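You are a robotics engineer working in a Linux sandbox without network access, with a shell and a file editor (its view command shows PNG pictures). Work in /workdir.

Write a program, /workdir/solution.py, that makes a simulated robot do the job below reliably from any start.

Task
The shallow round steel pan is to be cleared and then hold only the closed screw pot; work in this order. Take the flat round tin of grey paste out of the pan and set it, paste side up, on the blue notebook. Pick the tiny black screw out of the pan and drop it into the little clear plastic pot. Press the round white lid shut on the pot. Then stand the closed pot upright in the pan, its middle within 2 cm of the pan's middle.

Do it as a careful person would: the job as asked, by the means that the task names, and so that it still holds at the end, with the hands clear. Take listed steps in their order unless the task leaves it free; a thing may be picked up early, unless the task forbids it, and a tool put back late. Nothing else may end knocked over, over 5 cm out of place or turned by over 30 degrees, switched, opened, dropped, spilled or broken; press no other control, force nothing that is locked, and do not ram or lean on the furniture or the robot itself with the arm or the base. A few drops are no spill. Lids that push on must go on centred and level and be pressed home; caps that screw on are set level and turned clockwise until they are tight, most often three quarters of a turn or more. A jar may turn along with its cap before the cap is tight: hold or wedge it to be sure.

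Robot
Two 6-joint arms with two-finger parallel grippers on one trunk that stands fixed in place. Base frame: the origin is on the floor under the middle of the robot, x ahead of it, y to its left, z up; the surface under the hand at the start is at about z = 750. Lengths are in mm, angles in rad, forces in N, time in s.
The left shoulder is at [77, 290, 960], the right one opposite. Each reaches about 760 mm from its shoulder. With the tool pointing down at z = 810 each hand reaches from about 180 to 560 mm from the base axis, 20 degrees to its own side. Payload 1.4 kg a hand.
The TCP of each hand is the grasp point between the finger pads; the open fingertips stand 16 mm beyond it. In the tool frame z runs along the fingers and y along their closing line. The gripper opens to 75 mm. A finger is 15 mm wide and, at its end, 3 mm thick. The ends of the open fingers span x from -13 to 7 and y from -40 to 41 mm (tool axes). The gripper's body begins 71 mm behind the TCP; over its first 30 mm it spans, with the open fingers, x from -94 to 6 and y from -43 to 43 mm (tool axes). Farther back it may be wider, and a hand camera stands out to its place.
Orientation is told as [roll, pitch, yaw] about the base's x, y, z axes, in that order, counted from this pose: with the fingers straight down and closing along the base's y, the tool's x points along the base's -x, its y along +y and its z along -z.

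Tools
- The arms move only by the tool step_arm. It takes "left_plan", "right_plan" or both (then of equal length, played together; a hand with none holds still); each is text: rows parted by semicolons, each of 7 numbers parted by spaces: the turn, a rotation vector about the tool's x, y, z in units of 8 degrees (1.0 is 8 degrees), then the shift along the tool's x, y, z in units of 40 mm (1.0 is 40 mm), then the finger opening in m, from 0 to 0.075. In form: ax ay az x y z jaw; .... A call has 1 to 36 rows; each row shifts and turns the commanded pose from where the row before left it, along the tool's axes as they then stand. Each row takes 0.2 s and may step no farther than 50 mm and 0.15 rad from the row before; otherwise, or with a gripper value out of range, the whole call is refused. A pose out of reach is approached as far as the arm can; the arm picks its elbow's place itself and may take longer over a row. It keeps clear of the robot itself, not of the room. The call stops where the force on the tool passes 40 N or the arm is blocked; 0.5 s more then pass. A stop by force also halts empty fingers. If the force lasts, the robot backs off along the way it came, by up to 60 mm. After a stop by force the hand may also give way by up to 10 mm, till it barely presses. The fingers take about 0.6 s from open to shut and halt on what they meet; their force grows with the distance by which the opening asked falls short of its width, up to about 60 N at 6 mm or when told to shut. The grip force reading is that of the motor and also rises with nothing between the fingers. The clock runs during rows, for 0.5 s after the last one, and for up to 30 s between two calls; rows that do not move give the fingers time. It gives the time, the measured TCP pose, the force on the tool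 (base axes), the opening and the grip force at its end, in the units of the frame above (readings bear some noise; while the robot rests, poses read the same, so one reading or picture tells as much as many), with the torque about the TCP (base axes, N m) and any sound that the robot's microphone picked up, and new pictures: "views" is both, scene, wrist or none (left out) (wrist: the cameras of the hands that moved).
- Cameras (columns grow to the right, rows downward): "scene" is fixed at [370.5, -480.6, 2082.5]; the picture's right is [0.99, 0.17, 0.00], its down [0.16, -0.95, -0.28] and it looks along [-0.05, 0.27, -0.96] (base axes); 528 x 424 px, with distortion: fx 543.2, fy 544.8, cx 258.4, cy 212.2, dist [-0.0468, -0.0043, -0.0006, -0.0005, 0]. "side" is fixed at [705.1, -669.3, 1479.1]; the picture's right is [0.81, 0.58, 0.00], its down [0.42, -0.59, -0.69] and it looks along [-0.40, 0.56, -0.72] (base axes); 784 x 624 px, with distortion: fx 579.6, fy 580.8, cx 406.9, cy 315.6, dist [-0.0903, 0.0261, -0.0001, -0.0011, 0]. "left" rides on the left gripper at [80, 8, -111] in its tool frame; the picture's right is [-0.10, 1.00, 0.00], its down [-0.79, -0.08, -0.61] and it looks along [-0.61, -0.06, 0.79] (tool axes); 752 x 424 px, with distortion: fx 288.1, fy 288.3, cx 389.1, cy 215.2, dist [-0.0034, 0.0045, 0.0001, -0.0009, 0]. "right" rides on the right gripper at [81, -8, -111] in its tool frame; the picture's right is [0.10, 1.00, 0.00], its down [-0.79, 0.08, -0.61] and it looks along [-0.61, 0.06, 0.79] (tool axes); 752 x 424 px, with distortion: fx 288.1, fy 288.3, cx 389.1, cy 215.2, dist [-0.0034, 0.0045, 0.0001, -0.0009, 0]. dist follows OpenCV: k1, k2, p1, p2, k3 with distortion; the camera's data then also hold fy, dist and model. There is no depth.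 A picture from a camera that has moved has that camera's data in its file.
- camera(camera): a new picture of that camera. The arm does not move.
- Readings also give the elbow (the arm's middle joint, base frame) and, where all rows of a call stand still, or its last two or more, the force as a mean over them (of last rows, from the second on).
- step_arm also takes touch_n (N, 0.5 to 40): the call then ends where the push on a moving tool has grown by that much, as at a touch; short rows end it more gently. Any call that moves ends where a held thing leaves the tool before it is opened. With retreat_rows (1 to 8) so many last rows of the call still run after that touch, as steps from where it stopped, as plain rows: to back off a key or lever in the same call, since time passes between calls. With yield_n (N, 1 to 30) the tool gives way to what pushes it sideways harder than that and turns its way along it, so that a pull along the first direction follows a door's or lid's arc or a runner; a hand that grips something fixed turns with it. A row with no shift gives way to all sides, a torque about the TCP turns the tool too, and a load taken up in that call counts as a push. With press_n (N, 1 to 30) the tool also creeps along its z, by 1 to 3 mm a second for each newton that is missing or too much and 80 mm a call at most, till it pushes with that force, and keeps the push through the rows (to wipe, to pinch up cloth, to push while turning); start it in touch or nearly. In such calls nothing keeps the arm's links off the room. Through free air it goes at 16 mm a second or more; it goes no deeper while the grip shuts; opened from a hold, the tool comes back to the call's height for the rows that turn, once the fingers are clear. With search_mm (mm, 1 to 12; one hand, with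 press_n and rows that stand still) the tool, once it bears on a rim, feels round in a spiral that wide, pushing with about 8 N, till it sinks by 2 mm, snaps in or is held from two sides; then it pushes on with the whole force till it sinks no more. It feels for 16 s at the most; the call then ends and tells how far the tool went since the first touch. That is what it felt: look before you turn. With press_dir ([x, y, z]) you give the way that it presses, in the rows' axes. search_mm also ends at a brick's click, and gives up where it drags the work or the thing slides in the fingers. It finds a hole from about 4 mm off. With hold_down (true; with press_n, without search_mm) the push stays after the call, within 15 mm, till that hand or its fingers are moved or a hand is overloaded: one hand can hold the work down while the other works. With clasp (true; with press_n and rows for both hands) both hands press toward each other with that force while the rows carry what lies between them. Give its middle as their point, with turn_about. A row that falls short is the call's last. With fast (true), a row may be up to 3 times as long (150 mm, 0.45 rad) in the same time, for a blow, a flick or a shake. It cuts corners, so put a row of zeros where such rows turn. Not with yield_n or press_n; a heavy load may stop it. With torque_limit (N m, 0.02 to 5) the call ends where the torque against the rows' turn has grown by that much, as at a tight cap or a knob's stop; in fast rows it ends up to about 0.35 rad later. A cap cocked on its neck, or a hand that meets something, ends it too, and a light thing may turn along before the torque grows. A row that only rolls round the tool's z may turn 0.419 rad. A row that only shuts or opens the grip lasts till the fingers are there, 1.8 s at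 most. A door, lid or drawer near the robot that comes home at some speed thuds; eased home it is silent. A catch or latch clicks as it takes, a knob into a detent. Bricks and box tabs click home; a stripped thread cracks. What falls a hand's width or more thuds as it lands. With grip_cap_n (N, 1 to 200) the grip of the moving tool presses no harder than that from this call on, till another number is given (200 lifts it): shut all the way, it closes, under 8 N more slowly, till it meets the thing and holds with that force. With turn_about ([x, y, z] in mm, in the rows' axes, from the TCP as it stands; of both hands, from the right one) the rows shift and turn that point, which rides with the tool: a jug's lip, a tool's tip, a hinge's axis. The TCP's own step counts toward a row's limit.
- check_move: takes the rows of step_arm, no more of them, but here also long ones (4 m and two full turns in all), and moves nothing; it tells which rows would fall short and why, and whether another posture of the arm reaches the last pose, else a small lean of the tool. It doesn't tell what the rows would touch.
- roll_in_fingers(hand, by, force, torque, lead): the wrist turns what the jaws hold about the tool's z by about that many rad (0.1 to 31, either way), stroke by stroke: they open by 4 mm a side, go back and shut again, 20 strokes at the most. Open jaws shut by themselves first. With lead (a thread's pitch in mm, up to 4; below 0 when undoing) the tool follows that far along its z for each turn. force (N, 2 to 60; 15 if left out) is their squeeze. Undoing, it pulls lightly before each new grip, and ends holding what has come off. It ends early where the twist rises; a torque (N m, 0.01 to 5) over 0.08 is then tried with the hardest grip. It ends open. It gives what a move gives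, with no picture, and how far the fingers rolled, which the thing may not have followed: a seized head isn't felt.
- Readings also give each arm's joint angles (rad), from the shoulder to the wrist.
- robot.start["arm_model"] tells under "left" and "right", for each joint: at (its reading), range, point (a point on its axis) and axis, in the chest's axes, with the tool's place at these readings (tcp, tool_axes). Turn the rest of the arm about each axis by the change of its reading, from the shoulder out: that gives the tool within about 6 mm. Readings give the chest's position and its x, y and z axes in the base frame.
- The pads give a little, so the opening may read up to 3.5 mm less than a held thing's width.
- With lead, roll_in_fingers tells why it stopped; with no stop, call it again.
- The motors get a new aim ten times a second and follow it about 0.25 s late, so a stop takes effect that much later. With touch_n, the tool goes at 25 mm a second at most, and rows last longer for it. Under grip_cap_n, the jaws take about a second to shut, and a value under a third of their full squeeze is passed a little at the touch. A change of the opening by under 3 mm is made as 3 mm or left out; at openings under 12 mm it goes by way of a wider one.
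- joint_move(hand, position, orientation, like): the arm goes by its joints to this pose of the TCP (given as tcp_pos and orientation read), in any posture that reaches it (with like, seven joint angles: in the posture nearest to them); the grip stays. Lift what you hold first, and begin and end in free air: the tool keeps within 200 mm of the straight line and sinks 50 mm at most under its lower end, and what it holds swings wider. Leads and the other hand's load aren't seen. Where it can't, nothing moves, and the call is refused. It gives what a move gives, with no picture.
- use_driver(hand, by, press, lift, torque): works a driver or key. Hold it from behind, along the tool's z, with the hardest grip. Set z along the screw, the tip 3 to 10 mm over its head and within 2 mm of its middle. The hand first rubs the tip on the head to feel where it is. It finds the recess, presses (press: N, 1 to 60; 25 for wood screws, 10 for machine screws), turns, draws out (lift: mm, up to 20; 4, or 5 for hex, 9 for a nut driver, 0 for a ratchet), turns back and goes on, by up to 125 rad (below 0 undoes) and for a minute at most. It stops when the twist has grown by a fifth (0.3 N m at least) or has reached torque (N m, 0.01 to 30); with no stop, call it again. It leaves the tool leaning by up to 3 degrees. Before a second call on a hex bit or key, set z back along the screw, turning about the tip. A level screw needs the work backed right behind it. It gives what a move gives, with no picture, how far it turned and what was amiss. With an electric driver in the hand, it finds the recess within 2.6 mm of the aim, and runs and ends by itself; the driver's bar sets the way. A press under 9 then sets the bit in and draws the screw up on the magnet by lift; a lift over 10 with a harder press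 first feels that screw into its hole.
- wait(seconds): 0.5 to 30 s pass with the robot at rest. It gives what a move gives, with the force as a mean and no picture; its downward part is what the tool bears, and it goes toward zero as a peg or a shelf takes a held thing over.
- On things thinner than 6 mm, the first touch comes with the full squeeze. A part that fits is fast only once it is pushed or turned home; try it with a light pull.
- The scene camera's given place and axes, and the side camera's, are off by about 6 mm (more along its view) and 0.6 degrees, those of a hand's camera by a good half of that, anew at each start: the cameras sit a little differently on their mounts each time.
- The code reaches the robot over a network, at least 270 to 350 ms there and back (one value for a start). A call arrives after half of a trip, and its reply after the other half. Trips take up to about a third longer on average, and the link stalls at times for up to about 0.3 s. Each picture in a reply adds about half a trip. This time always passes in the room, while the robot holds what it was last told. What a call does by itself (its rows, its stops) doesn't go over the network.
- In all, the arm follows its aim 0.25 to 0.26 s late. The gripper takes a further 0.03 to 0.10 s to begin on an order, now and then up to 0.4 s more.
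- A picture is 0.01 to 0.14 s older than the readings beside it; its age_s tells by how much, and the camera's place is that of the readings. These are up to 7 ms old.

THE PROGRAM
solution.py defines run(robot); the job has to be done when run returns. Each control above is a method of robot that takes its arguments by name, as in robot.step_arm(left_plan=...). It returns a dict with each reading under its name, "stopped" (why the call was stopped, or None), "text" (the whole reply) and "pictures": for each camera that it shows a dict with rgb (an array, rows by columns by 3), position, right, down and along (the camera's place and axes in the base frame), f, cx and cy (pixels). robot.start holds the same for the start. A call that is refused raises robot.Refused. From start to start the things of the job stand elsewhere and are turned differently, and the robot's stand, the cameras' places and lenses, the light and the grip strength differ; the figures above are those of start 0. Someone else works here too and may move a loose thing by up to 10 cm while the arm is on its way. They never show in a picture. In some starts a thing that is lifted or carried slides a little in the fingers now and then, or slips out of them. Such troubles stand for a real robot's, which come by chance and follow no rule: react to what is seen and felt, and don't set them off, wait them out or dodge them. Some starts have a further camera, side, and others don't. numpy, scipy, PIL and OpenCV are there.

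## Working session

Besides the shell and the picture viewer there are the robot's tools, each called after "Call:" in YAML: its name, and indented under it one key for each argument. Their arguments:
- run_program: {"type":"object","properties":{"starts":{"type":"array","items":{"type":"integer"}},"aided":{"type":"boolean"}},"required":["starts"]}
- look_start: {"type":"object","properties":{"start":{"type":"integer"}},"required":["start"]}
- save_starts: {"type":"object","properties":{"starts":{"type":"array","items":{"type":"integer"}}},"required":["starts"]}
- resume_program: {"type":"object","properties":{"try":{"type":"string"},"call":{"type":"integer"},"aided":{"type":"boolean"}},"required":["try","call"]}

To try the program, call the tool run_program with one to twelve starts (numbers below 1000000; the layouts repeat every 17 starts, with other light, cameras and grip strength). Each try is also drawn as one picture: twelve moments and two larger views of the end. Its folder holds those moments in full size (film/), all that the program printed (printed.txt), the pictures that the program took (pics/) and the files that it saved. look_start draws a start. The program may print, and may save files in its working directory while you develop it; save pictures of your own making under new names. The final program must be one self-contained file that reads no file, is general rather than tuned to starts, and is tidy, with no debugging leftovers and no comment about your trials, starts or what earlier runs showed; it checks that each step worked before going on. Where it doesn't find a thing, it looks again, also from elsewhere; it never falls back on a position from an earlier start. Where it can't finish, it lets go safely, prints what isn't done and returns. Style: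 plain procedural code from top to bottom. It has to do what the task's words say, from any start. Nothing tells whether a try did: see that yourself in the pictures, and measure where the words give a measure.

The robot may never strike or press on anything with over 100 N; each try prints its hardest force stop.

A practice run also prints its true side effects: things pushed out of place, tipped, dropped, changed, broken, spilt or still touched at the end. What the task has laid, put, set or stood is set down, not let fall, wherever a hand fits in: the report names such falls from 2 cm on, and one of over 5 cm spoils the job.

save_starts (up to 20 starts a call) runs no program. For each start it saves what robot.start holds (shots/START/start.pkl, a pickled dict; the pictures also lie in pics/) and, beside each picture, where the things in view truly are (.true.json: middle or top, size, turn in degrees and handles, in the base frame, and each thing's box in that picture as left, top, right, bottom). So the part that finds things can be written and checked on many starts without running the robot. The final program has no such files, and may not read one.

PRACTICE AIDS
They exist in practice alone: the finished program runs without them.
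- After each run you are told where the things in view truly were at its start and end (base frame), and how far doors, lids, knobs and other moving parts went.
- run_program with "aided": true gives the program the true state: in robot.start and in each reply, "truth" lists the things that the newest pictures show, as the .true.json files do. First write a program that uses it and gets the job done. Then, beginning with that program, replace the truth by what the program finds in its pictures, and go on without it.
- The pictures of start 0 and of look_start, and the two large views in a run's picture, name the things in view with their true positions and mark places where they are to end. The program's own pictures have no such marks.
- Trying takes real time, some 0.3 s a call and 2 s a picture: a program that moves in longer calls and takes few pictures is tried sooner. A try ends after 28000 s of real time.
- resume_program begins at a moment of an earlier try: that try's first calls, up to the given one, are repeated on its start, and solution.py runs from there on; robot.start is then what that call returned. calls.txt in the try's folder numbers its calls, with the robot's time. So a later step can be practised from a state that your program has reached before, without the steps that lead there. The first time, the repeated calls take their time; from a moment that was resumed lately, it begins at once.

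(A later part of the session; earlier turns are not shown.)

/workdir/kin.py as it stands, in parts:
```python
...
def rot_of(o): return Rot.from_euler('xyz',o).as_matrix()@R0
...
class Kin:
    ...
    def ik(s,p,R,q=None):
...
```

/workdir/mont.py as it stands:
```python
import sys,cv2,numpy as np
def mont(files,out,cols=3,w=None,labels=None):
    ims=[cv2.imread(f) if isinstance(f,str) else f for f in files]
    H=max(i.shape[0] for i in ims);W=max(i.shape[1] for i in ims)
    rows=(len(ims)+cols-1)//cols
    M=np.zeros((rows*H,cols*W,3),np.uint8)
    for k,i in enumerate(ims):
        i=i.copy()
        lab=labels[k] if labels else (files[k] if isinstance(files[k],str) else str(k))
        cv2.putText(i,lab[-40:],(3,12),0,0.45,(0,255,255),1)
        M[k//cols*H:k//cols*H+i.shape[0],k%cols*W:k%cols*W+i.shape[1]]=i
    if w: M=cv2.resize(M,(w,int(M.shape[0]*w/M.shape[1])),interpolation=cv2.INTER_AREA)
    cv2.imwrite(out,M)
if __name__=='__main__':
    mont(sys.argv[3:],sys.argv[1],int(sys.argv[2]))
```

Call:
run_program:
  starts: [0,5]
  aided: true

```text
start 0: the program ran to its end; ended at 324 s after 264 calls; force stops 0; side effects: none; picture: runs/003_start0/film.png
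truly, at the start (base frame, mm): thermal paste tin middle [450.0, -47.0, 766.0], turned 90.0 degrees; notebook middle [377.0, -351.0, 756.0], turned -63.0 degrees; screw pot middle [487.0, 154.0, 761.0], turned 17.0 degrees; parts dish top [450.0, -30.0, 760.0], turned 90.0 degrees; screw pot lid middle [370.0, 90.0, 754.0], turned 90.0 degrees; steel parts dish middle [450.0, -30.0, 766.0], turned 90.0 degrees; paste spreader middle [610.0, -132.0, 754.0], turned 94.0 degrees
truly, at the end (base frame, mm): thermal paste tin middle [450.0, -47.0, 766.0], turned 90.0 degrees; notebook middle [377.0, -351.0, 756.0], turned -63.0 degrees; cover screw middle [450.0, -12.0, 762.0], turned 90.0 degrees; screw pot middle [487.0, 154.0, 761.0], turned 17.0 degrees; parts dish top [450.0, -30.0, 760.0], turned 90.0 degrees; screw pot lid middle [370.0, 90.0, 754.0], turned 90.0 degrees; steel parts dish middle [450.0, -30.0, 766.0], turned 90.0 degrees; laptop charging plug middle [685.0, 189.0, 755.0], turned -180.0 degrees; paste spreader middle [610.0, -132.0, 754.0], turned 94.0 degrees; charger lead middle [670.0, 399.0, 753.0]; laptop bottom cover middle [779.0, -54.0, 756.0], turned 90.0 degrees; DVD drive middle [768.0, -65.0, 764.0], turned 94.0 degrees; cleaning cloth middle [615.0, -392.0, 751.0], its own corners [[695.0, -431.0, 751.0], [694.0, -431.0, 752.0], [535.0, -427.0, 752.0], [536.0, -428.0, 751.0]], 54% lying open
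truly, parts that move: test button slides from 0 (shut) to 2 (open) mm: -0 at the start, -0 to -0 on the way, -0 at the end; erase button slides from 0 (shut) to 2 (open) mm: -0 at the start, -0 to -0 on the way, -0 at the end
{'stopped': None, 'text': 'every row is in reach', 'every row is in reach': '', 'truth': [{'name': 'thermal paste tin', 'centre': [450.0, -47.0, 766.0], 'size': [42.0, 42.0, 12.0], 'yaw': 90.0, 'tilt': 0, 'foot_top_z': [760.0, 772.0]}, {'name': 'notebook', 'centre': [377.0, -351.0, 756.0], 'size': [155.0, 210.0, 13.0], 'yaw': -63.0, 'tilt': 0, 'foot_top_z': [750.0, 763.0]}, {'name': 'screw pot', 'centre': [487.0, 154.0, 761.0], 'size': [31.0, 29.0, 21.0], 'yaw': 17.0, 'tilt': 0, 'foot_top_z': [750.0, 771.0]}, {'name': 'parts dish', 'top': [450.0, -30.0, 760.0], 'size': [71.0, 71.0], 'yaw': 90.0}, {'name': 'screw pot lid', 'centre': [370.0, 90.0, 754.0], 'size': [37.0, 37.0, 8.0], 'yaw': 90.0, 'tilt': 0, 'foot_top_z': [750.0, 757.0]}, {'name': 'steel parts dish', 'centre': [450.0, -30.0, 766.0], 'size': [112.0, 110.0, 32.0], 'yaw': 90.0, 'tilt': 0, 'foot_top_z': [750.0, 781.0]}, {'name': 'paste spreader', 'centre': [610.0, -132.0, 754.0], 'size': [135.0, 8.0, 6.0], 'yaw': 94.0, 'tilt': 9, 'foot_top_z': [750.0, 757.0]}], 'pictures': {}}

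start 5: the program ran to its end; ended at 325 s after 264 calls; force stops 0; side effects: none; picture: runs/003_start5/film.png
truly, at the start (base frame, mm): thermal paste tin middle [500.0, 53.0, 766.0], turned 90.0 degrees; notebook middle [460.0, -205.0, 756.0], turned 78.0 degrees; screw pot middle [466.0, 297.0, 761.0], turned 84.0 degrees; parts dish top [500.0, 70.0, 760.0], turned 90.0 degrees; screw pot lid middle [420.0, 190.0, 754.0], turned 90.0 degrees; steel parts dish middle [500.0, 70.0, 766.0], turned 90.0 degrees
truly, at the end (base frame, mm): thermal paste tin middle [500.0, 53.0, 766.0], turned 90.0 degrees; notebook middle [460.0, -205.0, 756.0], turned 78.0 degrees; cover screw middle [500.0, 88.0, 762.0], turned 90.0 degrees; screw pot middle [388.0, 311.0, 761.0], turned 90.0 degrees; parts dish top [500.0, 70.0, 760.0], turned 90.0 degrees; screw pot lid middle [420.0, 190.0, 754.0], turned 90.0 degrees; steel parts dish middle [500.0, 70.0, 766.0], turned 90.0 degrees; paste spreader middle [660.0, -33.0, 754.0], turned 94.0 degrees; laptop charging plug middle [735.0, 289.0, 755.0], turned -180.0 degrees; laptop bottom cover middle [828.0, 46.0, 756.0], turned 90.0 degrees; DVD drive middle [818.0, 35.0, 764.0], turned 94.0 degrees
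truly, parts that move: test button slides from 0 (shut) to 2 (open) mm: -0 at the start, -0 to -0 on the way, -0 at the end; erase button slides from 0 (shut) to 2 (open) mm: -0 at the start, -0 to -0 on the way, -0 at the end
{'stopped': None, 'text': 'every row is in reach', 'every row is in reach': '', 'truth': [{'name': 'thermal paste tin', 'centre': [500.0, 53.0, 766.0], 'size': [42.0, 42.0, 12.0], 'yaw': 90.0, 'tilt': 0, 'foot_top_z': [760.0, 772.0]}, {'name': 'notebook', 'centre': [460.0, -205.0, 756.0], 'size': [155.0, 210.0, 13.0], 'yaw': 78.0, 'tilt': 0, 'foot_top_z': [750.0, 763.0]}, {'name': 'screw pot', 'centre': [466.0, 297.0, 761.0], 'size': [31.0, 29.0, 21.0], 'yaw': 84.0, 'tilt': 0, 'foot_top_z': [750.0, 771.0]}, {'name': 'parts dish', 'top': [500.0, 70.0, 760.0], 'size': [71.0, 71.0], 'yaw': 90.0}, {'name': 'screw pot lid', 'centre': [420.0, 190.0, 754.0], 'size': [37.0, 37.0, 8.0], 'yaw': 90.0, 'tilt': 0, 'foot_top_z': [750.0, 757.0]}, {'name': 'steel parts dish', 'centre': [500.0, 70.0, 766.0], 'size': [112.0, 110.0, 32.0], 'yaw': 90.0, 'tilt': 0, 'foot_top_z': [750.0, 781.0]}], 'pictures': {}}
```

```bash
cd /workdir; python3 -c "import matplotlib; print(matplotlib.__version__)"; cat > an1.py <<'E'
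import pickle,numpy as np,sys
from dev import *
np.set_printoptions(precision=1,suppress=True,linewidth=200)
s,L=pickle.load(open(sys.argv[1],'rb'))
K=Kin(s,'left')
last=None
for e in L[1:]:
    r=e['r']; qm=np.array(r['left_joint angles'])[J]
    qm2=K.ik(np.array(r['left_tcp_pos']),rot_of(r['left_orientation']),qm)
    qc=K.ik(e['p'],e['R'],qm)
    if e['tag']=='base': qb=qc
    if e['tag']=='rand' or e['tag']=='':
        print(e['tag'],'dq',1000*(qc-last) if last is not None else '', 'err',1000*(qm-qc),np.array(r['left_tcp_pos'])-e['p'])
    last=qc
for j in range(6):
    out=[]
    for e in L:
        if e['tag']=='f%d'%j:
            r=e['r']; qm=np.array(r['left_joint angles'])[J]; qc=K.ik(e['p'],e['R'],qm)
            out.append((round(1000*(qc-qb)[j]),round(1000*(qm-qb)[j])))
    print(j,' '.join('%d:%d'%o for o in out))
E
python3 an1.py runs/003_start0/log.pkl;  python3 an1.py runs/003_start5/log.pkl | tail -16
```

```text
 dq  err [  1.6  14.1 -23.8  17.2  -1.7   5.5] [ 2.1 -1.9  2.4]
rand dq [-365.5  550.1 -355.6 -131.2  -32.7  137.9] err [11.1 -6.  -3.3  5.4  3.   1.6] [ 0.3 -3.4  2.9]
rand dq [ 173.9  133.  -218.6  266.9   20.9 -429. ] err [ 0.2 -2.  -3.7  1.5 -3.9  4.6] [ 0.7 -0.6  1.6]
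rand dq [ 102.5 -572.2  877.5 -887.3    5.6  -65.4] err [ -5.3  11.2 -10.2   5.8  -4.4   4. ] [ 0.9  0.4 -1.6]
rand dq [  100.8   742.7 -1399.6   886.7   -45.2  -427.1] err [ -3.1 -28.5  28.4  -9.9   4.7   7.1] [-1.3  2.1  6. ]
rand dq [-237.6 -433.9  596.5 -108.2   21.2  -73.1] err [  2.5  14.4 -18.2  11.3  -2.4   7.2] [ 1.3 -1.8 -0.8]
rand dq [ 250.8 -299.6  593.2 -333.3   68.9  911.8] err [-3.2  7.   0.6  2.6 -5.3 -2.6] [-1.2  0.8 -1.7]
rand dq [ -12.2  541.1 -719.2   72.6  -36.1 -381. ] err [ -4.  -15.1  14.8  -6.    0.7  -0.6] [-1.   1.9  2.9]
rand dq [-162.9  329.8 -525.3  531.9  -45.8  288.6] err [ -0.1 -11.9   8.1  -2.    6.5  -6.3] [0.3 1.1 3.7]
rand dq [ 590.8 -622.7  565.6 -321.8  153.5  120.3] err [ 3.1 10.9  9.5 -1.2 -5.  -2.5] [-3.   0.7 -6.8]
rand dq [-171.2  153.1 -242.5  218.5 -182.3 -992.2] err [  5.3 -18.3  18.   -8.7   7.2  10.7] [-2.4  0.3  3. ]
rand dq [-580.5 -171.2  273.1 -275.1   65.7  549.4] err [ 7.8  7.9  1.9  5.4 -0.5  0.2] [-2.  -3.3 -3.6]
rand dq [ 341.  -219.1  305.   -94.3   69.5  227.8] err [ -0.2   9.1 -15.2  11.7  -6.   -0.6] [ 0.5 -1.4  0.4]
rand dq [-276.3  423.6 -147.4 -181.5 -125.2 -505.3] err [  6.2 -17.6  24.2  -6.9   2.2   8.7] [-4.6 -1.9  1.2]
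rand dq [  11.8 -120.1  220.9  250.6   10.7  619.4] err [-0.7 17.5 -8.6 -4.4  4.5 -4.7] [ 1.6  1.1 -4. ]
rand dq [ 515.1  221.2 -377.7   22.    58.1 -672.8] err [ -0.7 -11.6  13.   -5.5  -1.5   8.1] [-0.8  0.8  1.8]
rand dq [ 144.3 -360.9  403.  -173.   -61.4  -98. ] err [ -4.1  14.3 -12.9   8.6   1.9   3.1] [ 1.7  0.2 -1.4]
rand dq [-507.9 -130.7  187.1 -211.1   32.2  368.5] err [ 8.8  7.   3.9  2.6 -2.4 -4.4] [-3.5 -2.1 -3.7]
rand dq [-107.3  586.  -771.   593.9   15.9  126.6] err [  7.1 -17.   27.  -13.2  -0.3   0. ] [-2.8 -2.3  1.3]
rand dq [ 128.2    1.9  -32.5  -81.8   19.1 -452.5] err [-2.  -6.8 13.4  2.6 -0.4  7.5] [-3.6  1.3  0.6]
rand dq [ 140.5 -280.   342.7 -341.8   13.4  509.5] err [-4.5 17.2 -1.3 -3.6 -6.8 -6. ] [-0.4  1.1 -6.5]
rand dq [ 250.6    9.8  156.2   -4.6  -45.2 -313.7] err [-0.1 -6.6 -8.4 -0.   5.3  9.7] [ 4.  -1.8  4.3]
rand dq [-527.   311.1 -553.3  232.3   49.4  509.7] err [ -0.1 -19.7  20.8  -9.3  -2.  -10.1] [-1.4  0.7  3.8]
rand dq [ 118.3   29.3  -87.7  124.2  -47.1 -776.3] err [-1.4 -4.1 -1.5  4.6  8.1  7.2] [0.1 2.  2.3]
rand dq [  81.5 -366.   516.  -415.8 -120.8   58.5] err [-0.9 19.  -6.5  3.4  4.9 -2.3] [-0.1  1.6 -6.3]
rand dq [-171.5 -310.2  448.7   -8.9   58.2  -16.1] err [13.5 13.1 -4.2 -5.7 -0.3 11.8] [ 0.2 -5.2 -3. ]
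rand dq [ 417.5  587.2 -749.   352.4   70.8  810.6] err [ -7.  -19.1  18.8  -7.1   1.9  -6.8] [0.6 3.6 3.9]
0 0:0 3:0 6:0 9:3 12:5 15:8 18:14 21:17 24:19 21:19 18:17 15:15 12:14 9:10 6:7 3:7 0:1 -3:0 -6:-4 -9:-7 -12:-7 -15:-13 -18:-14 -21:-19 -24:-21 -21:-21 -18:-18 -15:-18 -12:-14 -9:-14 -6:-13 -3:-9 0:-6
1 0:2 3:2 6:0 9:2 12:3 15:3 18:3 21:7 24:14 21:17 18:17 15:17 12:17 9:17 6:16 3:16 0:16 -3:14 -6:10 -9:10 -12:5 -15:5 -18:2 -21:2 -24:-5 -21:-5 -18:-5 -15:-5 -12:-5 -9:-5 -6:-5 -3:-5 0:0
2 0:-8 3:-5 6:8 9:16 12:16 15:20 18:27 21:32 24:34 21:34 18:25 15:16 12:16 9:15 6:13 3:13 0:2 -3:-5 -6:-8 -9:-8 -12:-10 -15:-15 -18:-20 -21:-22 -24:-24 -21:-24 -18:-24 -15:-22 -12:-20 -9:-17 -6:-15 -3:-8 0:-8
3 0:12 6:10 12:24 18:23 24:35 30:33 36:45 42:45 48:59 42:47 36:47 30:40 24:40 18:28 12:28 6:14 0:5 -6:3 -12:-9 -18:-9 -24:-23 -30:-23 -36:-35 -42:-33 -48:-40 -42:-40 -36:-30 -30:-30 -24:-16 -18:-16 -12:-2 -6:-4 0:7
4 0:1 6:1 12:5 18:12 24:15 30:29 36:27 42:36 48:43 42:43 36:43 30:32 24:32 18:25 12:17 6:17 0:8 -6:1 -12:-6 -18:-13 -24:-15 -30:-20 -36:-27 -42:-34 -48:-41 -42:-41 -36:-36 -30:-36 -24:-29 -18:-22 -12:-22 -6:-15 0:-8
5 0:-2 6:3 12:5 18:10 24:13 30:24 36:24 42:38 48:38 42:36 36:36 30:31 24:26 18:20 12:17 6:8 0:3 -6:-2 -12:-6 -18:-11 -24:-18 -30:-25 -36:-32 -42:-34 -48:-44 -42:-44 -36:-39 -30:-32 -24:-29 -18:-25 -12:-22 -6:-15 0:-9
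rand dq [-507.9 -130.5  186.9 -211.    32.3  368.5] err [-0.5  8.9 -4.3  6.9 -3.5 -5.5] [-0.7 -0.3 -1.6]
rand dq [-107.4  585.8 -771.   594.    15.9  126.5] err [  1.9 -11.9   3.7  -1.1  -2.4  -8. ] [ 0.5 -1.2  3.9]
rand dq [ 128.2    1.7  -32.3  -81.8   19.1 -452.5] err [-2.3  2.3 -1.   0.7 -5.5  6.4] [-0.7 -0.3 -0.7]
rand dq [ 140.5 -279.8  342.3 -341.7   13.5  509.5] err [-2.8 17.1 -9.3 10.5 -8.9 -8.1] [-0.7  0.6 -4.2]
rand dq [ 250.7    9.7  156.4   -4.7  -45.2 -313.6] err [ 2.6  8.4 -8.7  8.2  5.2  5.6] [-0.1 -0.2 -1. ]
rand dq [-527.1  311.2 -553.6  232.6   49.3  509.7] err [  0.7 -19.9  25.  -14.3  -4.1  -1.1] [-1.4 -1.2  3.1]
rand dq [ 118.3   29.   -87.1  123.9  -47.2 -776.2] err [-1.7 -6.9  5.1 -6.3  5.   2.1] [1.2 1.2 1.9]
rand dq [  81.5 -365.9  515.9 -415.9 -120.8   58.5] err [ -1.2  22.  -16.9  13.6   8.8  -4.4] [ 0.5  2.3 -5. ]
rand dq [-171.4 -310.1  448.7   -9.1   58.2  -16.1] err [ -0.8  16.1 -13.6  10.7  -6.4   0.7] [-0.3 -0.3 -2.4]
rand dq [ 417.4  587.3 -749.4  352.8   70.8  810.5] err [ -0.2 -26.2  25.9 -14.1  -3.2  -0.8] [-1.4 -0.2  5. ]
0 0:0 3:1 6:3 9:5 12:8 15:10 18:12 21:17 24:19 21:17 18:17 15:15 12:14 9:12 6:7 3:5 0:1 -3:0 -6:-4 -9:-7 -12:-9 -15:-13 -18:-14 -21:-16 -24:-19 -21:-19 -18:-18 -15:-16 -12:-14 -9:-14 -6:-13 -3:-9 0:-7
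1 0:0 3:0 6:0 9:0 12:3 15:5 18:7 21:9 24:9 21:9 18:9 15:10 12:10 9:10 6:10 3:10 0:10 -3:9 -6:9 -9:9 -12:9 -15:9 -18:-2 -21:-2 -24:-2 -21:-2 -18:-2 -15:-2 -12:-2 -9:-2 -6:-2 -3:-2 0:-2
2 0:-3 3:2 6:4 9:4 12:9 15:9 18:11 21:16 24:22 21:22 18:22 15:16 12:11 9:11 6:4 3:2 0:2 -3:-3 -6:-6 -9:-10 -12:-22 -15:-22 -18:-22 -21:-27 -24:-31 -21:-33 -18:-31 -15:-24 -12:-20 -9:-20 -6:-12 -3:-8 0:-6
3 0:9 6:10 12:14 18:16 24:19 30:33 36:35 42:47 48:49 42:51 36:45 30:40 24:37 18:31 12:21 6:21 0:10 -6:7 -12:-5 -18:-7 -24:-7 -30:-19 -36:-19 -42:-32 -48:-35 -42:-37 -36:-33 -30:-30 -24:-26 -18:-19 -12:-9 -6:3 0:3
4 0:1 6:6 12:5 18:10 24:15 30:25 36:25 42:39 48:39 42:38 36:39 30:34 24:31 18:27 12:13 6:15 0:3 -6:3 -12:-2 -18:-11 -24:-13 -30:-23 -36:-25 -42:-34 -48:-39 -42:-39 -36:-37 -30:-32 -24:-30 -18:-29 -12:-18 -6:-16 0:-2
5 0:-1 6:-1 12:3 18:10 24:15 30:20 36:29 42:33 48:40 42:40 36:36 30:31 24:26 18:20 12:15 6:10 0:3 -6:-4 -12:-8 -18:-13 -24:-23 -30:-29 -36:-34 -42:-37 -48:-44 -42:-44 -36:-39 -30:-37 -24:-32 -18:-27 -12:-20 -6:-13 0:-9Traceback (most recent call last):
  File "<string>", line 1, in <module>
    import matplotlib; print(matplotlib.__version__)
    ^^^^^^^^^^^^^^^^^
ModuleNotFoundError: No module named 'matplotlib'
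```

```bash
cd /workdir; cat > vis.py <<'E'
import numpy as np, cv2
from scipy.spatial.transform import Rotation as Rot
def cam_of(p):
    R=np.array([p['right'],p['down'],p['along']]).T
    R=Rot.from_matrix(R).as_matrix()
    return dict(R=R,c=np.array(p['position'],float),K=np.array([[p['f'],0,p['cx']],[0,p.get('fy',p['f']),p['cy']],[0,0,1.]]),d=np.array(p.get('dist',np.zeros(5)),float),rgb=p['rgb'])
def project(C,P):
    X=(np.asarray(P,float)-C['c'])@C['R']
    z=np.maximum(X[...,2],1e-3); x=X[...,0]/z;y=X[...,1]/z
    r2=np.minimum(x*x+y*y,4); k1,k2,p1,p2,k3=C['d']
    g=1+r2*(k1+r2*(k2+r2*k3))
    xd=x*g+2*p1*x*y+p2*(r2+2*x*x); yd=y*g+p1*(r2+2*y*y)+2*p2*x*y
    K=C['K']
    return np.stack([K[0,0]*xd+K[0,2],K[1,1]*yd+K[1,2]],-1)
def rays(C,uv):
    n=cv2.undistortPoints(np.asarray(uv,float).reshape(-1,1,2),C['K'],C['d']).reshape(-1,2)
    return np.c_[n,np.ones(len(n))]
def hit(C,uv,z):
    d=rays(C,uv)@C['R'].T
    return C['c']+d*((z-C['c'][2])/d[:,2])[:,None]
def ortho(C,x0,x1,y0,y1,z,res,img=None):
    xs=np.arange(x0,x1,res);ys=np.arange(y0,y1,res)
    X,Y=np.meshgrid(xs,ys,indexing='ij')
    uv=project(C,np.stack([X,Y,np.full_like(X,z)],-1)).astype(np.float32)
    return cv2.remap(C['rgb'] if img is None else img,uv[...,0],uv[...,1],cv2.INTER_LINEAR)
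E
python3 - <<'E'
import pickle
from vis import *
from mont import mont
s,L=pickle.load(open('runs/003_start0/log.pkl','rb'))
ims=[]
for e in [L[1],L[2],L[3],L[4],L[5],L[28]]:
    C=cam_of(e['r']['pictures']['left'])
    o=ortho(C,220,720,-200,500,750,1.0)
    ims.append(o[...,::-1].copy())
mont(ims,'v/a.png',2,labels=['']*6)
E
```

```text
(no output)
```

View /workdir/v/a.png

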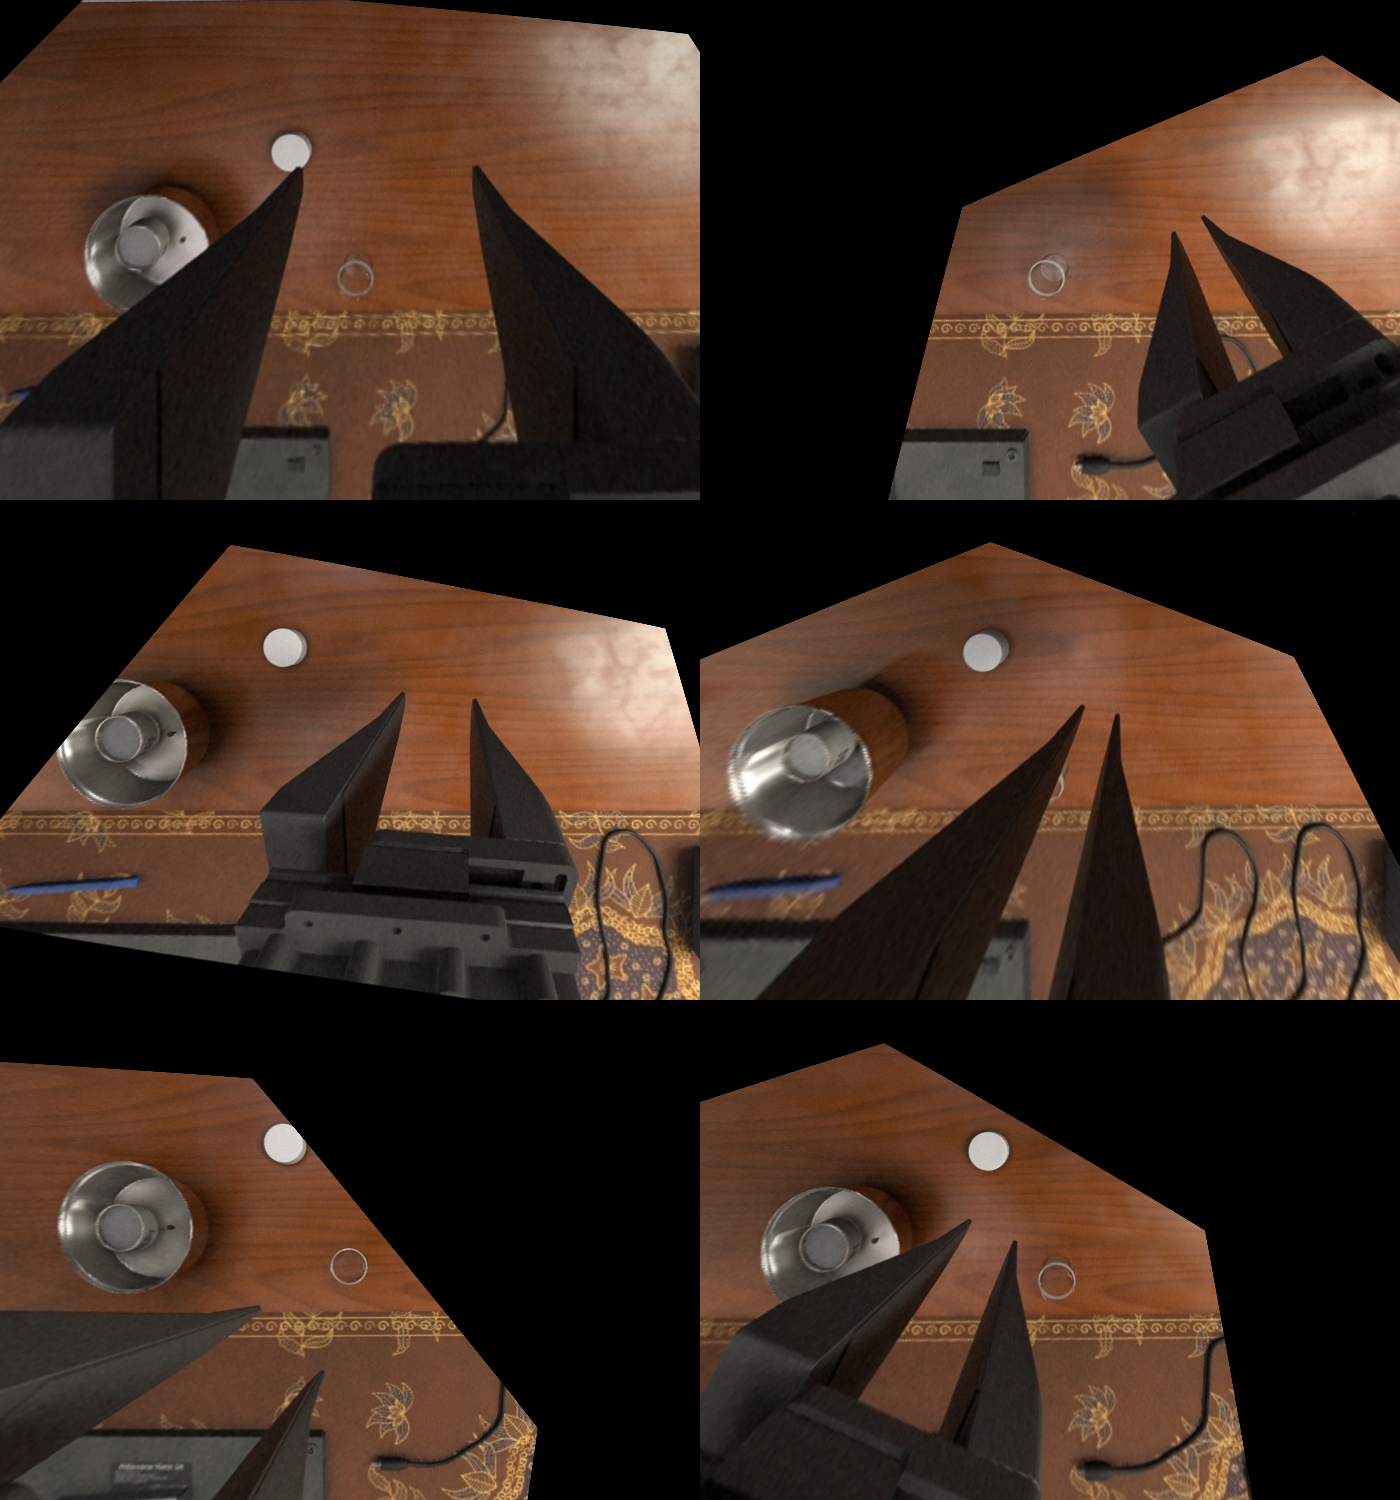

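```bash
cd /workdir; cat > ba.py <<'E'
import numpy as np, cv2
from vis import *
X0,X1,Y0,Y1=180,760,-520,620
TZ=750.
def table_mask(C,gap):
    im=cv2.GaussianBlur(C['rgb'],(0,0),1.5).astype(np.float32)
    r,g,b=im[...,0],im[...,1],im[...,2]
    m=(r>1.12*b+4)&(r>1.02*g)
    lvl=np.median(r[m]) if m.any() else 100
    m&=r>0.45*lvl
    m=m.astype(np.uint8)
    return m
def view_of(pic,gap,Rt,pt):
    C=cam_of(pic); 
    m=table_mask(C,gap)
    for s in (-1,1):
        P=np.array([[4,s*(gap/2-3),20],[4,s*(gap/2+6),20],[12,s*(gap/2+40),-66],[12,s*(gap/2-3),-66],[-60,s*(gap/2-3),-66]],float)
        uv=project(C,P@Rt.T+pt)
        cv2.fillConvexPoly(m,cv2.convexHull(uv.astype(np.int32)),0)
    m=cv2.erode(m,np.ones((5,5),np.uint8))
    C['mask']=m
    C['log']=np.log(C['rgb'][...,:2].astype(np.float32).sum(2)+20)
    return C
GX,GY=np.meshgrid(np.arange(X0,X1,1.),np.arange(Y0,Y1,1.),indexing='ij')
GP=np.stack([GX,GY,np.full_like(GX,TZ)],-1).astype(np.float32)
def rectify(C):
    uv=project(C,GP).astype(np.float32)
    d=GP-C['c']; depth=d@C['R'][:,2]; dist=np.linalg.norm(d,axis=2)
    px=depth/C['K'][0,0]*dist/(C['c'][2]-TZ)*depth/dist   # coarsest mm per px
    m=cv2.remap(C['mask'],uv[...,0],uv[...,1],cv2.INTER_NEAREST)*(depth>30)*(px<3.0)
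    m=m.astype(np.float32)
    L=cv2.remap(cv2.GaussianBlur(C['log'],(0,0),0.7),uv[...,0],uv[...,1],cv2.INTER_LINEAR)
    def nb(s): return cv2.GaussianBlur(L*m,(0,0),s)/np.maximum(cv2.GaussianBlur(m,(0,0),s),1e-3)
    C['B']=((nb(1.0)-nb(4.0))*m).astype(np.float32); C['M']=m; C['px']=px
    C['R_rect'],C['c_rect']=C['R'].copy(),C['c'].copy()
def match(A,B,rad=6,half=16,stride=20):
    both=cv2.boxFilter(A['M']*B['M'],-1,(2*half+1,2*half+1))
    out=[]
    n=half+rad
    for i in range(n,GX.shape[0]-n,stride):
        for j in range(n,GX.shape[1]-n,stride):
            if both[i,j]<0.9: continue
            t=A['B'][i-half:i+half+1,j-half:j+half+1]
            S=cv2.matchTemplate(B['B'][i-n:i+n+1,j-n:j+n+1],t,cv2.TM_CCOEFF_NORMED)
            a,b=np.unravel_index(S.argmax(),S.shape); s=S[a,b]
            if s<0.5 or min(a,b)==0 or max(a,b)==2*rad: continue
            w=S[a-1:a+2,b-1:b+2].astype(float)
            g=np.array([w[2,1]-w[0,1],w[1,2]-w[1,0]])/2
            x=(w[2,2]+w[0,0]-w[0,2]-w[2,0])/4
            H=-np.array([[w[2,1]+w[0,1]-2*s,x],[x,w[1,2]+w[1,0]-2*s]])
            ev,V=np.linalg.eigh(H)
            if ev[1]<=0: continue
            ev=np.maximum(ev,0); 
            d=V@np.clip((V.T@g)/(ev+1e-3),-1,1)
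            ev=np.maximum(ev-0.1*ev[1],0)
            px=max(A['px'][i,j],B['px'][i,j],1.0)
            W=(V*np.sqrt(ev*25/(1.05-s))).T/px
            out.append((X0+i,Y0+j,X0+i+a-rad+d[0],Y0+j+b-rad+d[1],*W.ravel(),s))
    o=np.array(out).reshape(-1,9)
    def dirs(C,xy):
        d=(np.c_[xy,np.full(len(xy),TZ)]-C['c_rect'])@C['R_rect']
        return d/np.linalg.norm(d,axis=1)[:,None]
    return dict(a=dirs(A,o[:,:2]),b=dirs(B,o[:,2:4]),W=o[:,4:8].reshape(-1,2,2),s=o[:,8],xy=o[:,:2])
def ground(C,d):
    w=d@C['R'].T; t=(TZ-C['c'][2])/w[:,2]
    r=w*t[:,None]; P=C['c']+r
    A=np.zeros((len(d),2,3));A[:,0,0]=A[:,1,1]=1;A[:,:,2]=-w[:,:2]/w[:,2:3]
    return P[:,:2],np.concatenate([A,np.cross(r[:,None,:],A)],2)
def solve(V,M,prior,sp=8.,sr=0.05,iters=12,c0=12.):
    n=len(V)
    for it in range(iters):
        H=np.zeros((6*n,6*n));g=np.zeros(6*n);c=max(1.5,c0*0.7**it);allr=[]
        for (i,j),m in M.items():
            if not len(m['a']): continue
            Pa,Ja=ground(V[i],m['a']);Pb,Jb=ground(V[j],m['b'])
            r=np.einsum('nij,nj->ni',m['W'],Pa-Pb); e=np.linalg.norm(r,axis=1); m['e']=e; m['d']=Pa-Pb; allr.append(e)
            w=1/(1+(e/c)**2)
            Jm=(m['W']@np.concatenate([Ja,-Jb],2))*w[:,None,None]
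            # scale-free residual
            hs=V[i]['c'][2]+V[j]['c'][2]-2*TZ
            Jm[:,:,2]-=r*w[:,None]/hs; Jm[:,:,8]-=r*w[:,None]/hs
            Jm=Jm.reshape(-1,12); rr=(r*w[:,None]).ravel()
            ix=np.r_[6*i:6*i+6,6*j:6*j+6]
            H[np.ix_(ix,ix)]+=Jm.T@Jm; g[ix]+=Jm.T@rr
        for i in range(n):
            w=np.r_[[1/sp]*3,[1/sr]*3]**2*prior[i][2]
            e=np.r_[V[i]['c']-prior[i][0],Rot.from_matrix(V[i]['R']@prior[i][1].T).as_rotvec()]
            H[6*i:6*i+6,6*i:6*i+6]+=np.diag(w); g[6*i:6*i+6]+=w*e
        dx=-np.linalg.solve(H,g).reshape(n,6)
        for i in range(n):
            V[i]['c']=V[i]['c']+dx[i,:3]; V[i]['R']=Rot.from_rotvec(dx[i,3:]).as_matrix()@V[i]['R']
    allr=np.concatenate(allr)
    return len(allr),np.percentile(allr,[25,50,75,90]),np.sqrt(np.diag(np.linalg.inv(H))).reshape(n,6)
E
cat > an2.py <<'E'
import pickle,sys,time
from ba import *
from dev import *
np.set_printoptions(precision=2,suppress=True,linewidth=200)
s,L=pickle.load(open(sys.argv[1],'rb'))
L=[e for e in L if 'left' in e['r']['pictures']]
V=[view_of(e['r']['pictures']['left'],e['r']['left_finger_gap'],rot_of(e['r']['left_orientation']),np.array(e['r']['left_tcp_pos'])) for e in L]
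prior=[(v['c'].copy(),v['R'].copy(),1.) for v in V]
N=28
pairs=[(i,j) for i in range(N) for j in range(i)]+[(i,j) for i in range(N,len(V)) for j in {27,i-1,0,3,7,11}]
for rad in (20,8,4,4):
    t=time.time()
    for v in V:
        rectify(v); v['px']=v['px'].astype(np.float16); v['M']=v['M'].astype(np.float32)
    M={(i,j):match(V[i],V[j],rad,stride=28) for i,j in pairs}
    n,pc,sd=solve(V,M,prior,iters=14,c0=40 if rad>10 else 8)
    print(rad,n,pc,time.time()-t)
for k,(v,p,e) in enumerate(zip(V,prior,L)):
    dR=v['R']@p[1].T; tcp=np.array(e['r']['left_tcp_pos'])
    es=np.concatenate([m['e'] for (i,j),m in M.items() if k in(i,j) and 'e' in m]+[[9]])
    print(k,e['tag'],tcp,'dcam',v['c']-p[0],'drot',np.degrees(Rot.from_matrix(dR).as_rotvec()),'dtcp',v['c']+dR@(tcp-p[0])-tcp,len(es),np.median(es).round(2))
pickle.dump([(v['c'],v['R']) for v in V],open(sys.argv[1].replace('log','poses'),'wb'))
E
python3 an2.py runs/003_start0/log.pkl
```

```text
20 29175 [0.27 0.54 1.02 2.25] 8.658041000366211
8 26950 [0.21 0.4  0.75 1.5 ] 13.257126808166504
4 24359 [0.2  0.38 0.66 1.09] 12.547162294387817
4 24604 [0.2  0.38 0.66 1.09] 12.45070195198059
0  [302.1 198.1 922.4] dcam [-2.84 -2.67  1.69] drot [-0.1  -0.69  0.57] dtcp [-1.44 -2.08  2.67] 3136 0.33
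1 rand [422.7 280.7 822.9] dcam [-2.72  2.97  0.24] drot [-0.17 -0.89  0.39] dtcp [-1.12  3.09  1.22] 665 0.43
2 rand [405.4 244.3 831.6] dcam [-1.62  2.44 -1.93] drot [-0.37 -1.31  0.81] dtcp [ 1.44  2.37 -0.66] 778 0.46
3 rand [373.4 220.5 818.4] dcam [-1.22 -0.13  1.2 ] drot [ 0.11 -0.85  0.82] dtcp [0.44 1.54 2.71] 1567 0.35
4 rand [512.7 147.2 866. ] dcam [0.56 2.21 0.35] drot [ 0.11 -0.99  0.83] dtcp [3.3  3.29 1.31] 907 0.46
5 rand [443.9 271.7 899.2] dcam [-2.45  0.59  0.36] drot [-0.02 -1.39  0.49] dtcp [0.58 1.13 2.  ] 1447 0.4
6 rand [331.3 186.  858.3] dcam [-0.85 -0.8   1.07] drot [-0.13 -0.79  0.43] dtcp [ 0.58 -0.34  2.33] 1096 0.42
7 rand [487.  144.9 832.9] dcam [0.05 0.63 0.46] drot [ 0.12 -0.85  0.5 ] dtcp [1.76 1.64 1.77] 2305 0.44
8 rand [484.2 199.8 823.7] dcam [-0.18  2.17 -1.57] drot [-0.18 -1.21  0.42] dtcp [ 2.34  2.27 -0.18] 739 0.41
9 rand [355.3   6.8 933.2] dcam [ 1.81 -4.01 -0.23] drot [ 0.08 -0.55  0.59] dtcp [ 3.08 -2.89  0.64] 1207 0.4
10 rand [412.  68. 943.] dcam [ 0.06 -3.56  0.65] drot [-0.04 -1.17  0.55] dtcp [ 2.94 -3.33  1.37] 771 0.4
11 rand [479.  285.1 936.4] dcam [-2.94  2.32  1.56] drot [ 0.12 -0.87  0.48] dtcp [-1.54  3.41  3.17] 2180 0.44
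12 rand [405.  167.2 940.4] dcam [-0.76 -0.59  1.3 ] drot [ 0.07 -0.77  0.7 ] dtcp [0.64 0.83 2.7 ] 1542 0.39
13 rand [480.8 261.5 821.2] dcam [-2.35  1.6   0.71] drot [ 0.14 -1.02  0.52] dtcp [-0.33  2.67  2.23] 817 0.38
14 rand [363.9 247.1 826. ] dcam [-1.94  0.69 -1.57] drot [-0.03 -1.37  0.39] dtcp [ 0.93  1.06 -0.07] 654 0.42
15 rand [394.2  82.2 821.8] dcam [ 0.91 -1.15 -1.26] drot [-0.25 -0.96  0.82] dtcp [ 3.75 -1.05 -0.29] 610 0.44
16 rand [322.9  64.2 858.6] dcam [ 0.22 -3.36  0.01] drot [-0.1  -0.99  0.84] dtcp [ 3.26 -3.13  0.62] 718 0.38
17 rand [392.6 210.  856.3] dcam [-2.36 -1.08  1.59] drot [ 0.09 -0.9   0.48] dtcp [-0.65 -0.14  3.05] 1169 0.39
18 rand [443.6 237.  831.3] dcam [-1.54  1.64 -1.51] drot [-0.35 -1.5   0.44] dtcp [1.7  1.4  0.28] 841 0.39
19 rand [469.  204.6 830.6] dcam [-1.12  2.46 -0.79] drot [-0.22 -1.06  0.8 ] dtcp [1.73 2.81 0.46] 1046 0.39
20 rand [452.6 127.  853.5] dcam [1.46 0.66 0.64] drot [ 0.14 -0.65  0.75] dtcp [2.97 2.14 1.65] 1034 0.41
21 rand [364.6  69.  824.3] dcam [ 0.81 -1.95 -0.44] drot [-0.09 -0.92  0.83] dtcp [ 3.5  -1.3   0.56] 788 0.42
22 rand [512.9 228.6 823.8] dcam [-0.85  2.87  0.22] drot [-0.06 -0.77  0.51] dtcp [0.44 3.6  1.46] 731 0.46
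23 rand [503.6 202.7 832.3] dcam [-0.71  3.35 -0.2 ] drot [-0.04 -1.07  0.81] dtcp [2.16 4.11 0.95] 943 0.45
24 rand [473.7 149.8 853.7] dcam [-0.47  1.58  0.45] drot [ 0.23 -1.08  0.77] dtcp [2.15 2.9  1.52] 1007 0.4
25 rand [379.2 245.8 857. ] dcam [-3.32 -0.47  0.41] drot [-0.29 -1.1   0.63] dtcp [-0.83 -0.08  2.21] 1141 0.35
26 rand [399.1  57.8 823.9] dcam [ 2.52 -0.4  -1.75] drot [-0.18 -0.79  0.68] dtcp [ 4.35  0.16 -0.62] 887 0.41
27 base [420.  111.1 824.1] dcam [-0.07 -1.85 -1.64] drot [ 0.09 -0.67  0.71] dtcp [ 1.69 -0.71 -0.79] 4118 0.36
28 j0 [415.7 106.9 821.8] dcam [ 0.94  0.29 -0.59] drot [-0.   -0.82  0.81] dtcp [3.06 1.38 0.52] 321 0.36
29 j0 [416.6 108.3 822.3] dcam [ 0.47 -0.95 -0.64] drot [ 0.02 -0.78  0.52] dtcp [ 2.29 -0.21  0.4 ] 409 0.36
30 j0 [418.1 110.5 821.7] dcam [ 0.06 -1.29 -0.6 ] drot [-0.   -0.82  0.46] dtcp [ 1.9  -0.67  0.52] 410 0.35
31 j0 [420.  115.2 820.9] dcam [ 0.2  -1.08 -0.73] drot [-0.03 -0.81  0.44] dtcp [ 2.   -0.52  0.41] 392 0.35
32 j0 [422.6 120.2 820.5] dcam [ 0.05 -0.98 -0.46] drot [ 0.   -0.79  0.45] dtcp [ 1.81 -0.34  0.63] 376 0.37
33 j0 [419.7 114.6 820.8] dcam [ 0.91  0.22 -0.78] drot [-0.  -0.8  0.8] dtcp [2.97 1.31 0.33] 401 0.36
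34 j1 [418.6 112.8 820.3] dcam [ 1.01  0.42 -0.15] drot [-0.08 -0.86  0.79] dtcp [3.16 1.36 1.08] 405 0.35
35 j1 [418.9 112.1 820.3] dcam [ 0.82  0.59 -0.51] drot [-0.05 -0.83  0.75] dtcp [2.89 1.53 0.67] 396 0.36
36 j1 [419.7 111.7 821.6] dcam [ 0.92  0.27 -0.47] drot [-0.   -0.8   0.73] dtcp [2.92 1.25 0.63] 399 0.36
37 j1 [419.8 111.5 822. ] dcam [ 0.87  0.41 -0.72] drot [-0.04 -0.75  0.72] dtcp [2.78 1.34 0.34] 405 0.36
38 j1 [422.2 110.5 828.4] dcam [ 0.11  0.26 -2.26] drot [ 0.32 -0.31  0.71] dtcp [ 1.2   1.82 -2.08] 414 0.39
39 j1 [421.2 110.7 827. ] dcam [ 0.91  0.14 -0.33] drot [-0.07 -0.84  0.78] dtcp [3.01 1.1  0.89] 414 0.37
40 j2 [414.5 114.2 821.8] dcam [ 0.74  0.17 -0.28] drot [-0.08 -0.83  0.71] dtcp [2.78 0.99 0.91] 408 0.37
41 j2 [415.7 113.3 823.4] dcam [ 0.69  0.08 -0.54] drot [-0.07 -0.85  0.72] dtcp [2.77 0.93 0.67] 398 0.37
42 j2 [421.1 110.5 825.9] dcam [ 0.04  0.4  -0.8 ] drot [ 0.04 -0.72  0.71] dtcp [1.87 1.45 0.17] 422 0.34
43 j2 [423.2 109.4 828.6] dcam [ 0.77  0.06 -0.55] drot [-0.04 -0.83  0.71] dtcp [2.81 0.98 0.65] 442 0.34
44 j2 [426.  107.7 829.3] dcam [ 1.2   0.13 -0.32] drot [ 0.01 -0.81  0.74] dtcp [3.21 1.2  0.83] 426 0.37
45 j2 [423.5 109.4 827.4] dcam [ 0.7  -0.04 -0.29] drot [-0.   -0.86  0.68] dtcp [2.75 0.9  0.92] 402 0.37
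46 j3 [410.  116.6 827.8] dcam [ 0.46 -0.34 -0.75] drot [-0.1  -0.86  0.68] dtcp [2.56 0.36 0.44] 402 0.38
47 j3 [413.4 114.8 827.3] dcam [ 0.37 -0.04 -0.43] drot [-0.1  -0.82  0.69] dtcp [2.41 0.69 0.73] 399 0.31
48 j3 [419.7 111.2 826.6] dcam [ 0.55 -0.04 -0.67] drot [-0.05 -0.79  0.72] dtcp [2.53 0.86 0.46] 418 0.31
49 j3 [426.9 108.  826.2] dcam [ 0.68 -0.43 -0.28] drot [-0.01 -0.84  0.64] dtcp [2.65 0.46 0.92] 410 0.34
50 j3 [433.3 104.5 825.6] dcam [ 0.78 -0.22 -0.31] drot [ 0.   -0.84  0.66] dtcp [2.73 0.76 0.92] 392 0.34
51 j3 [420.7 111.1 825.3] dcam [ 0.61 -0.38 -0.42] drot [-0.05 -0.83  0.66] dtcp [2.59 0.45 0.75] 409 0.34
52 j4 [425.  119.2 825.8] dcam [ 0.65  0.02 -0.35] drot [-0.1  -0.74  0.72] dtcp [2.45 0.87 0.77] 408 0.35
53 j4 [423.5 116.2 825.6] dcam [ 0.6  -0.06 -0.68] drot [ 0.   -0.81  0.65] dtcp [2.52 0.86 0.46] 402 0.34
54 j4 [421.6 112.1 824.9] dcam [ 0.8  -0.19 -0.36] drot [-0.01 -0.82  0.63] dtcp [2.75 0.68 0.79] 392 0.32
55 j4 [418.8 108.1 824.5] dcam [ 0.46 -0.49 -0.52] drot [ 0.02 -0.9   0.61] dtcp [2.57 0.37 0.69] 392 0.34
56 j4 [416.8 103.8 824.2] dcam [ 0.75 -0.42 -0.47] drot [ 0.04 -0.9   0.64] dtcp [2.9  0.5  0.71] 382 0.35
57 j4 [420.  110.8 824.2] dcam [ 0.45 -0.62 -0.59] drot [-0.06 -0.8   0.6 ] dtcp [2.35 0.1  0.56] 401 0.35
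58 j5 [419.  108.3 824.3] dcam [ 0.79 -0.41 -0.13] drot [-0.04 -0.79  0.6 ] dtcp [2.64 0.36 1.02] 402 0.37
59 j5 [418.7 109.5 824.7] dcam [ 0.58 -0.42 -0.53] drot [-0.08 -0.79  0.69] dtcp [2.51 0.41 0.63] 408 0.37
60 j5 [419.7 110.4 824.3] dcam [ 0.54 -0.19 -0.35] drot [-0.04 -0.83  0.72] dtcp [2.58 0.73 0.83] 414 0.36
61 j5 [420.6 112.5 824.4] dcam [ 0.46 -0.45 -0.61] drot [-0.04 -0.83  0.62] dtcp [2.46 0.33 0.56] 404 0.34
62 j5 [421.3 113.3 824.4] dcam [ 0.31 -0.49 -0.49] drot [-0.01 -0.87  0.64] dtcp [2.41 0.35 0.68] 417 0.36
63 j5 [420.1 110.8 824.3] dcam [ 0.68 -0.13 -0.46] drot [-0.04 -0.82  0.65] dtcp [2.66 0.69 0.7 ] 336 0.35
```

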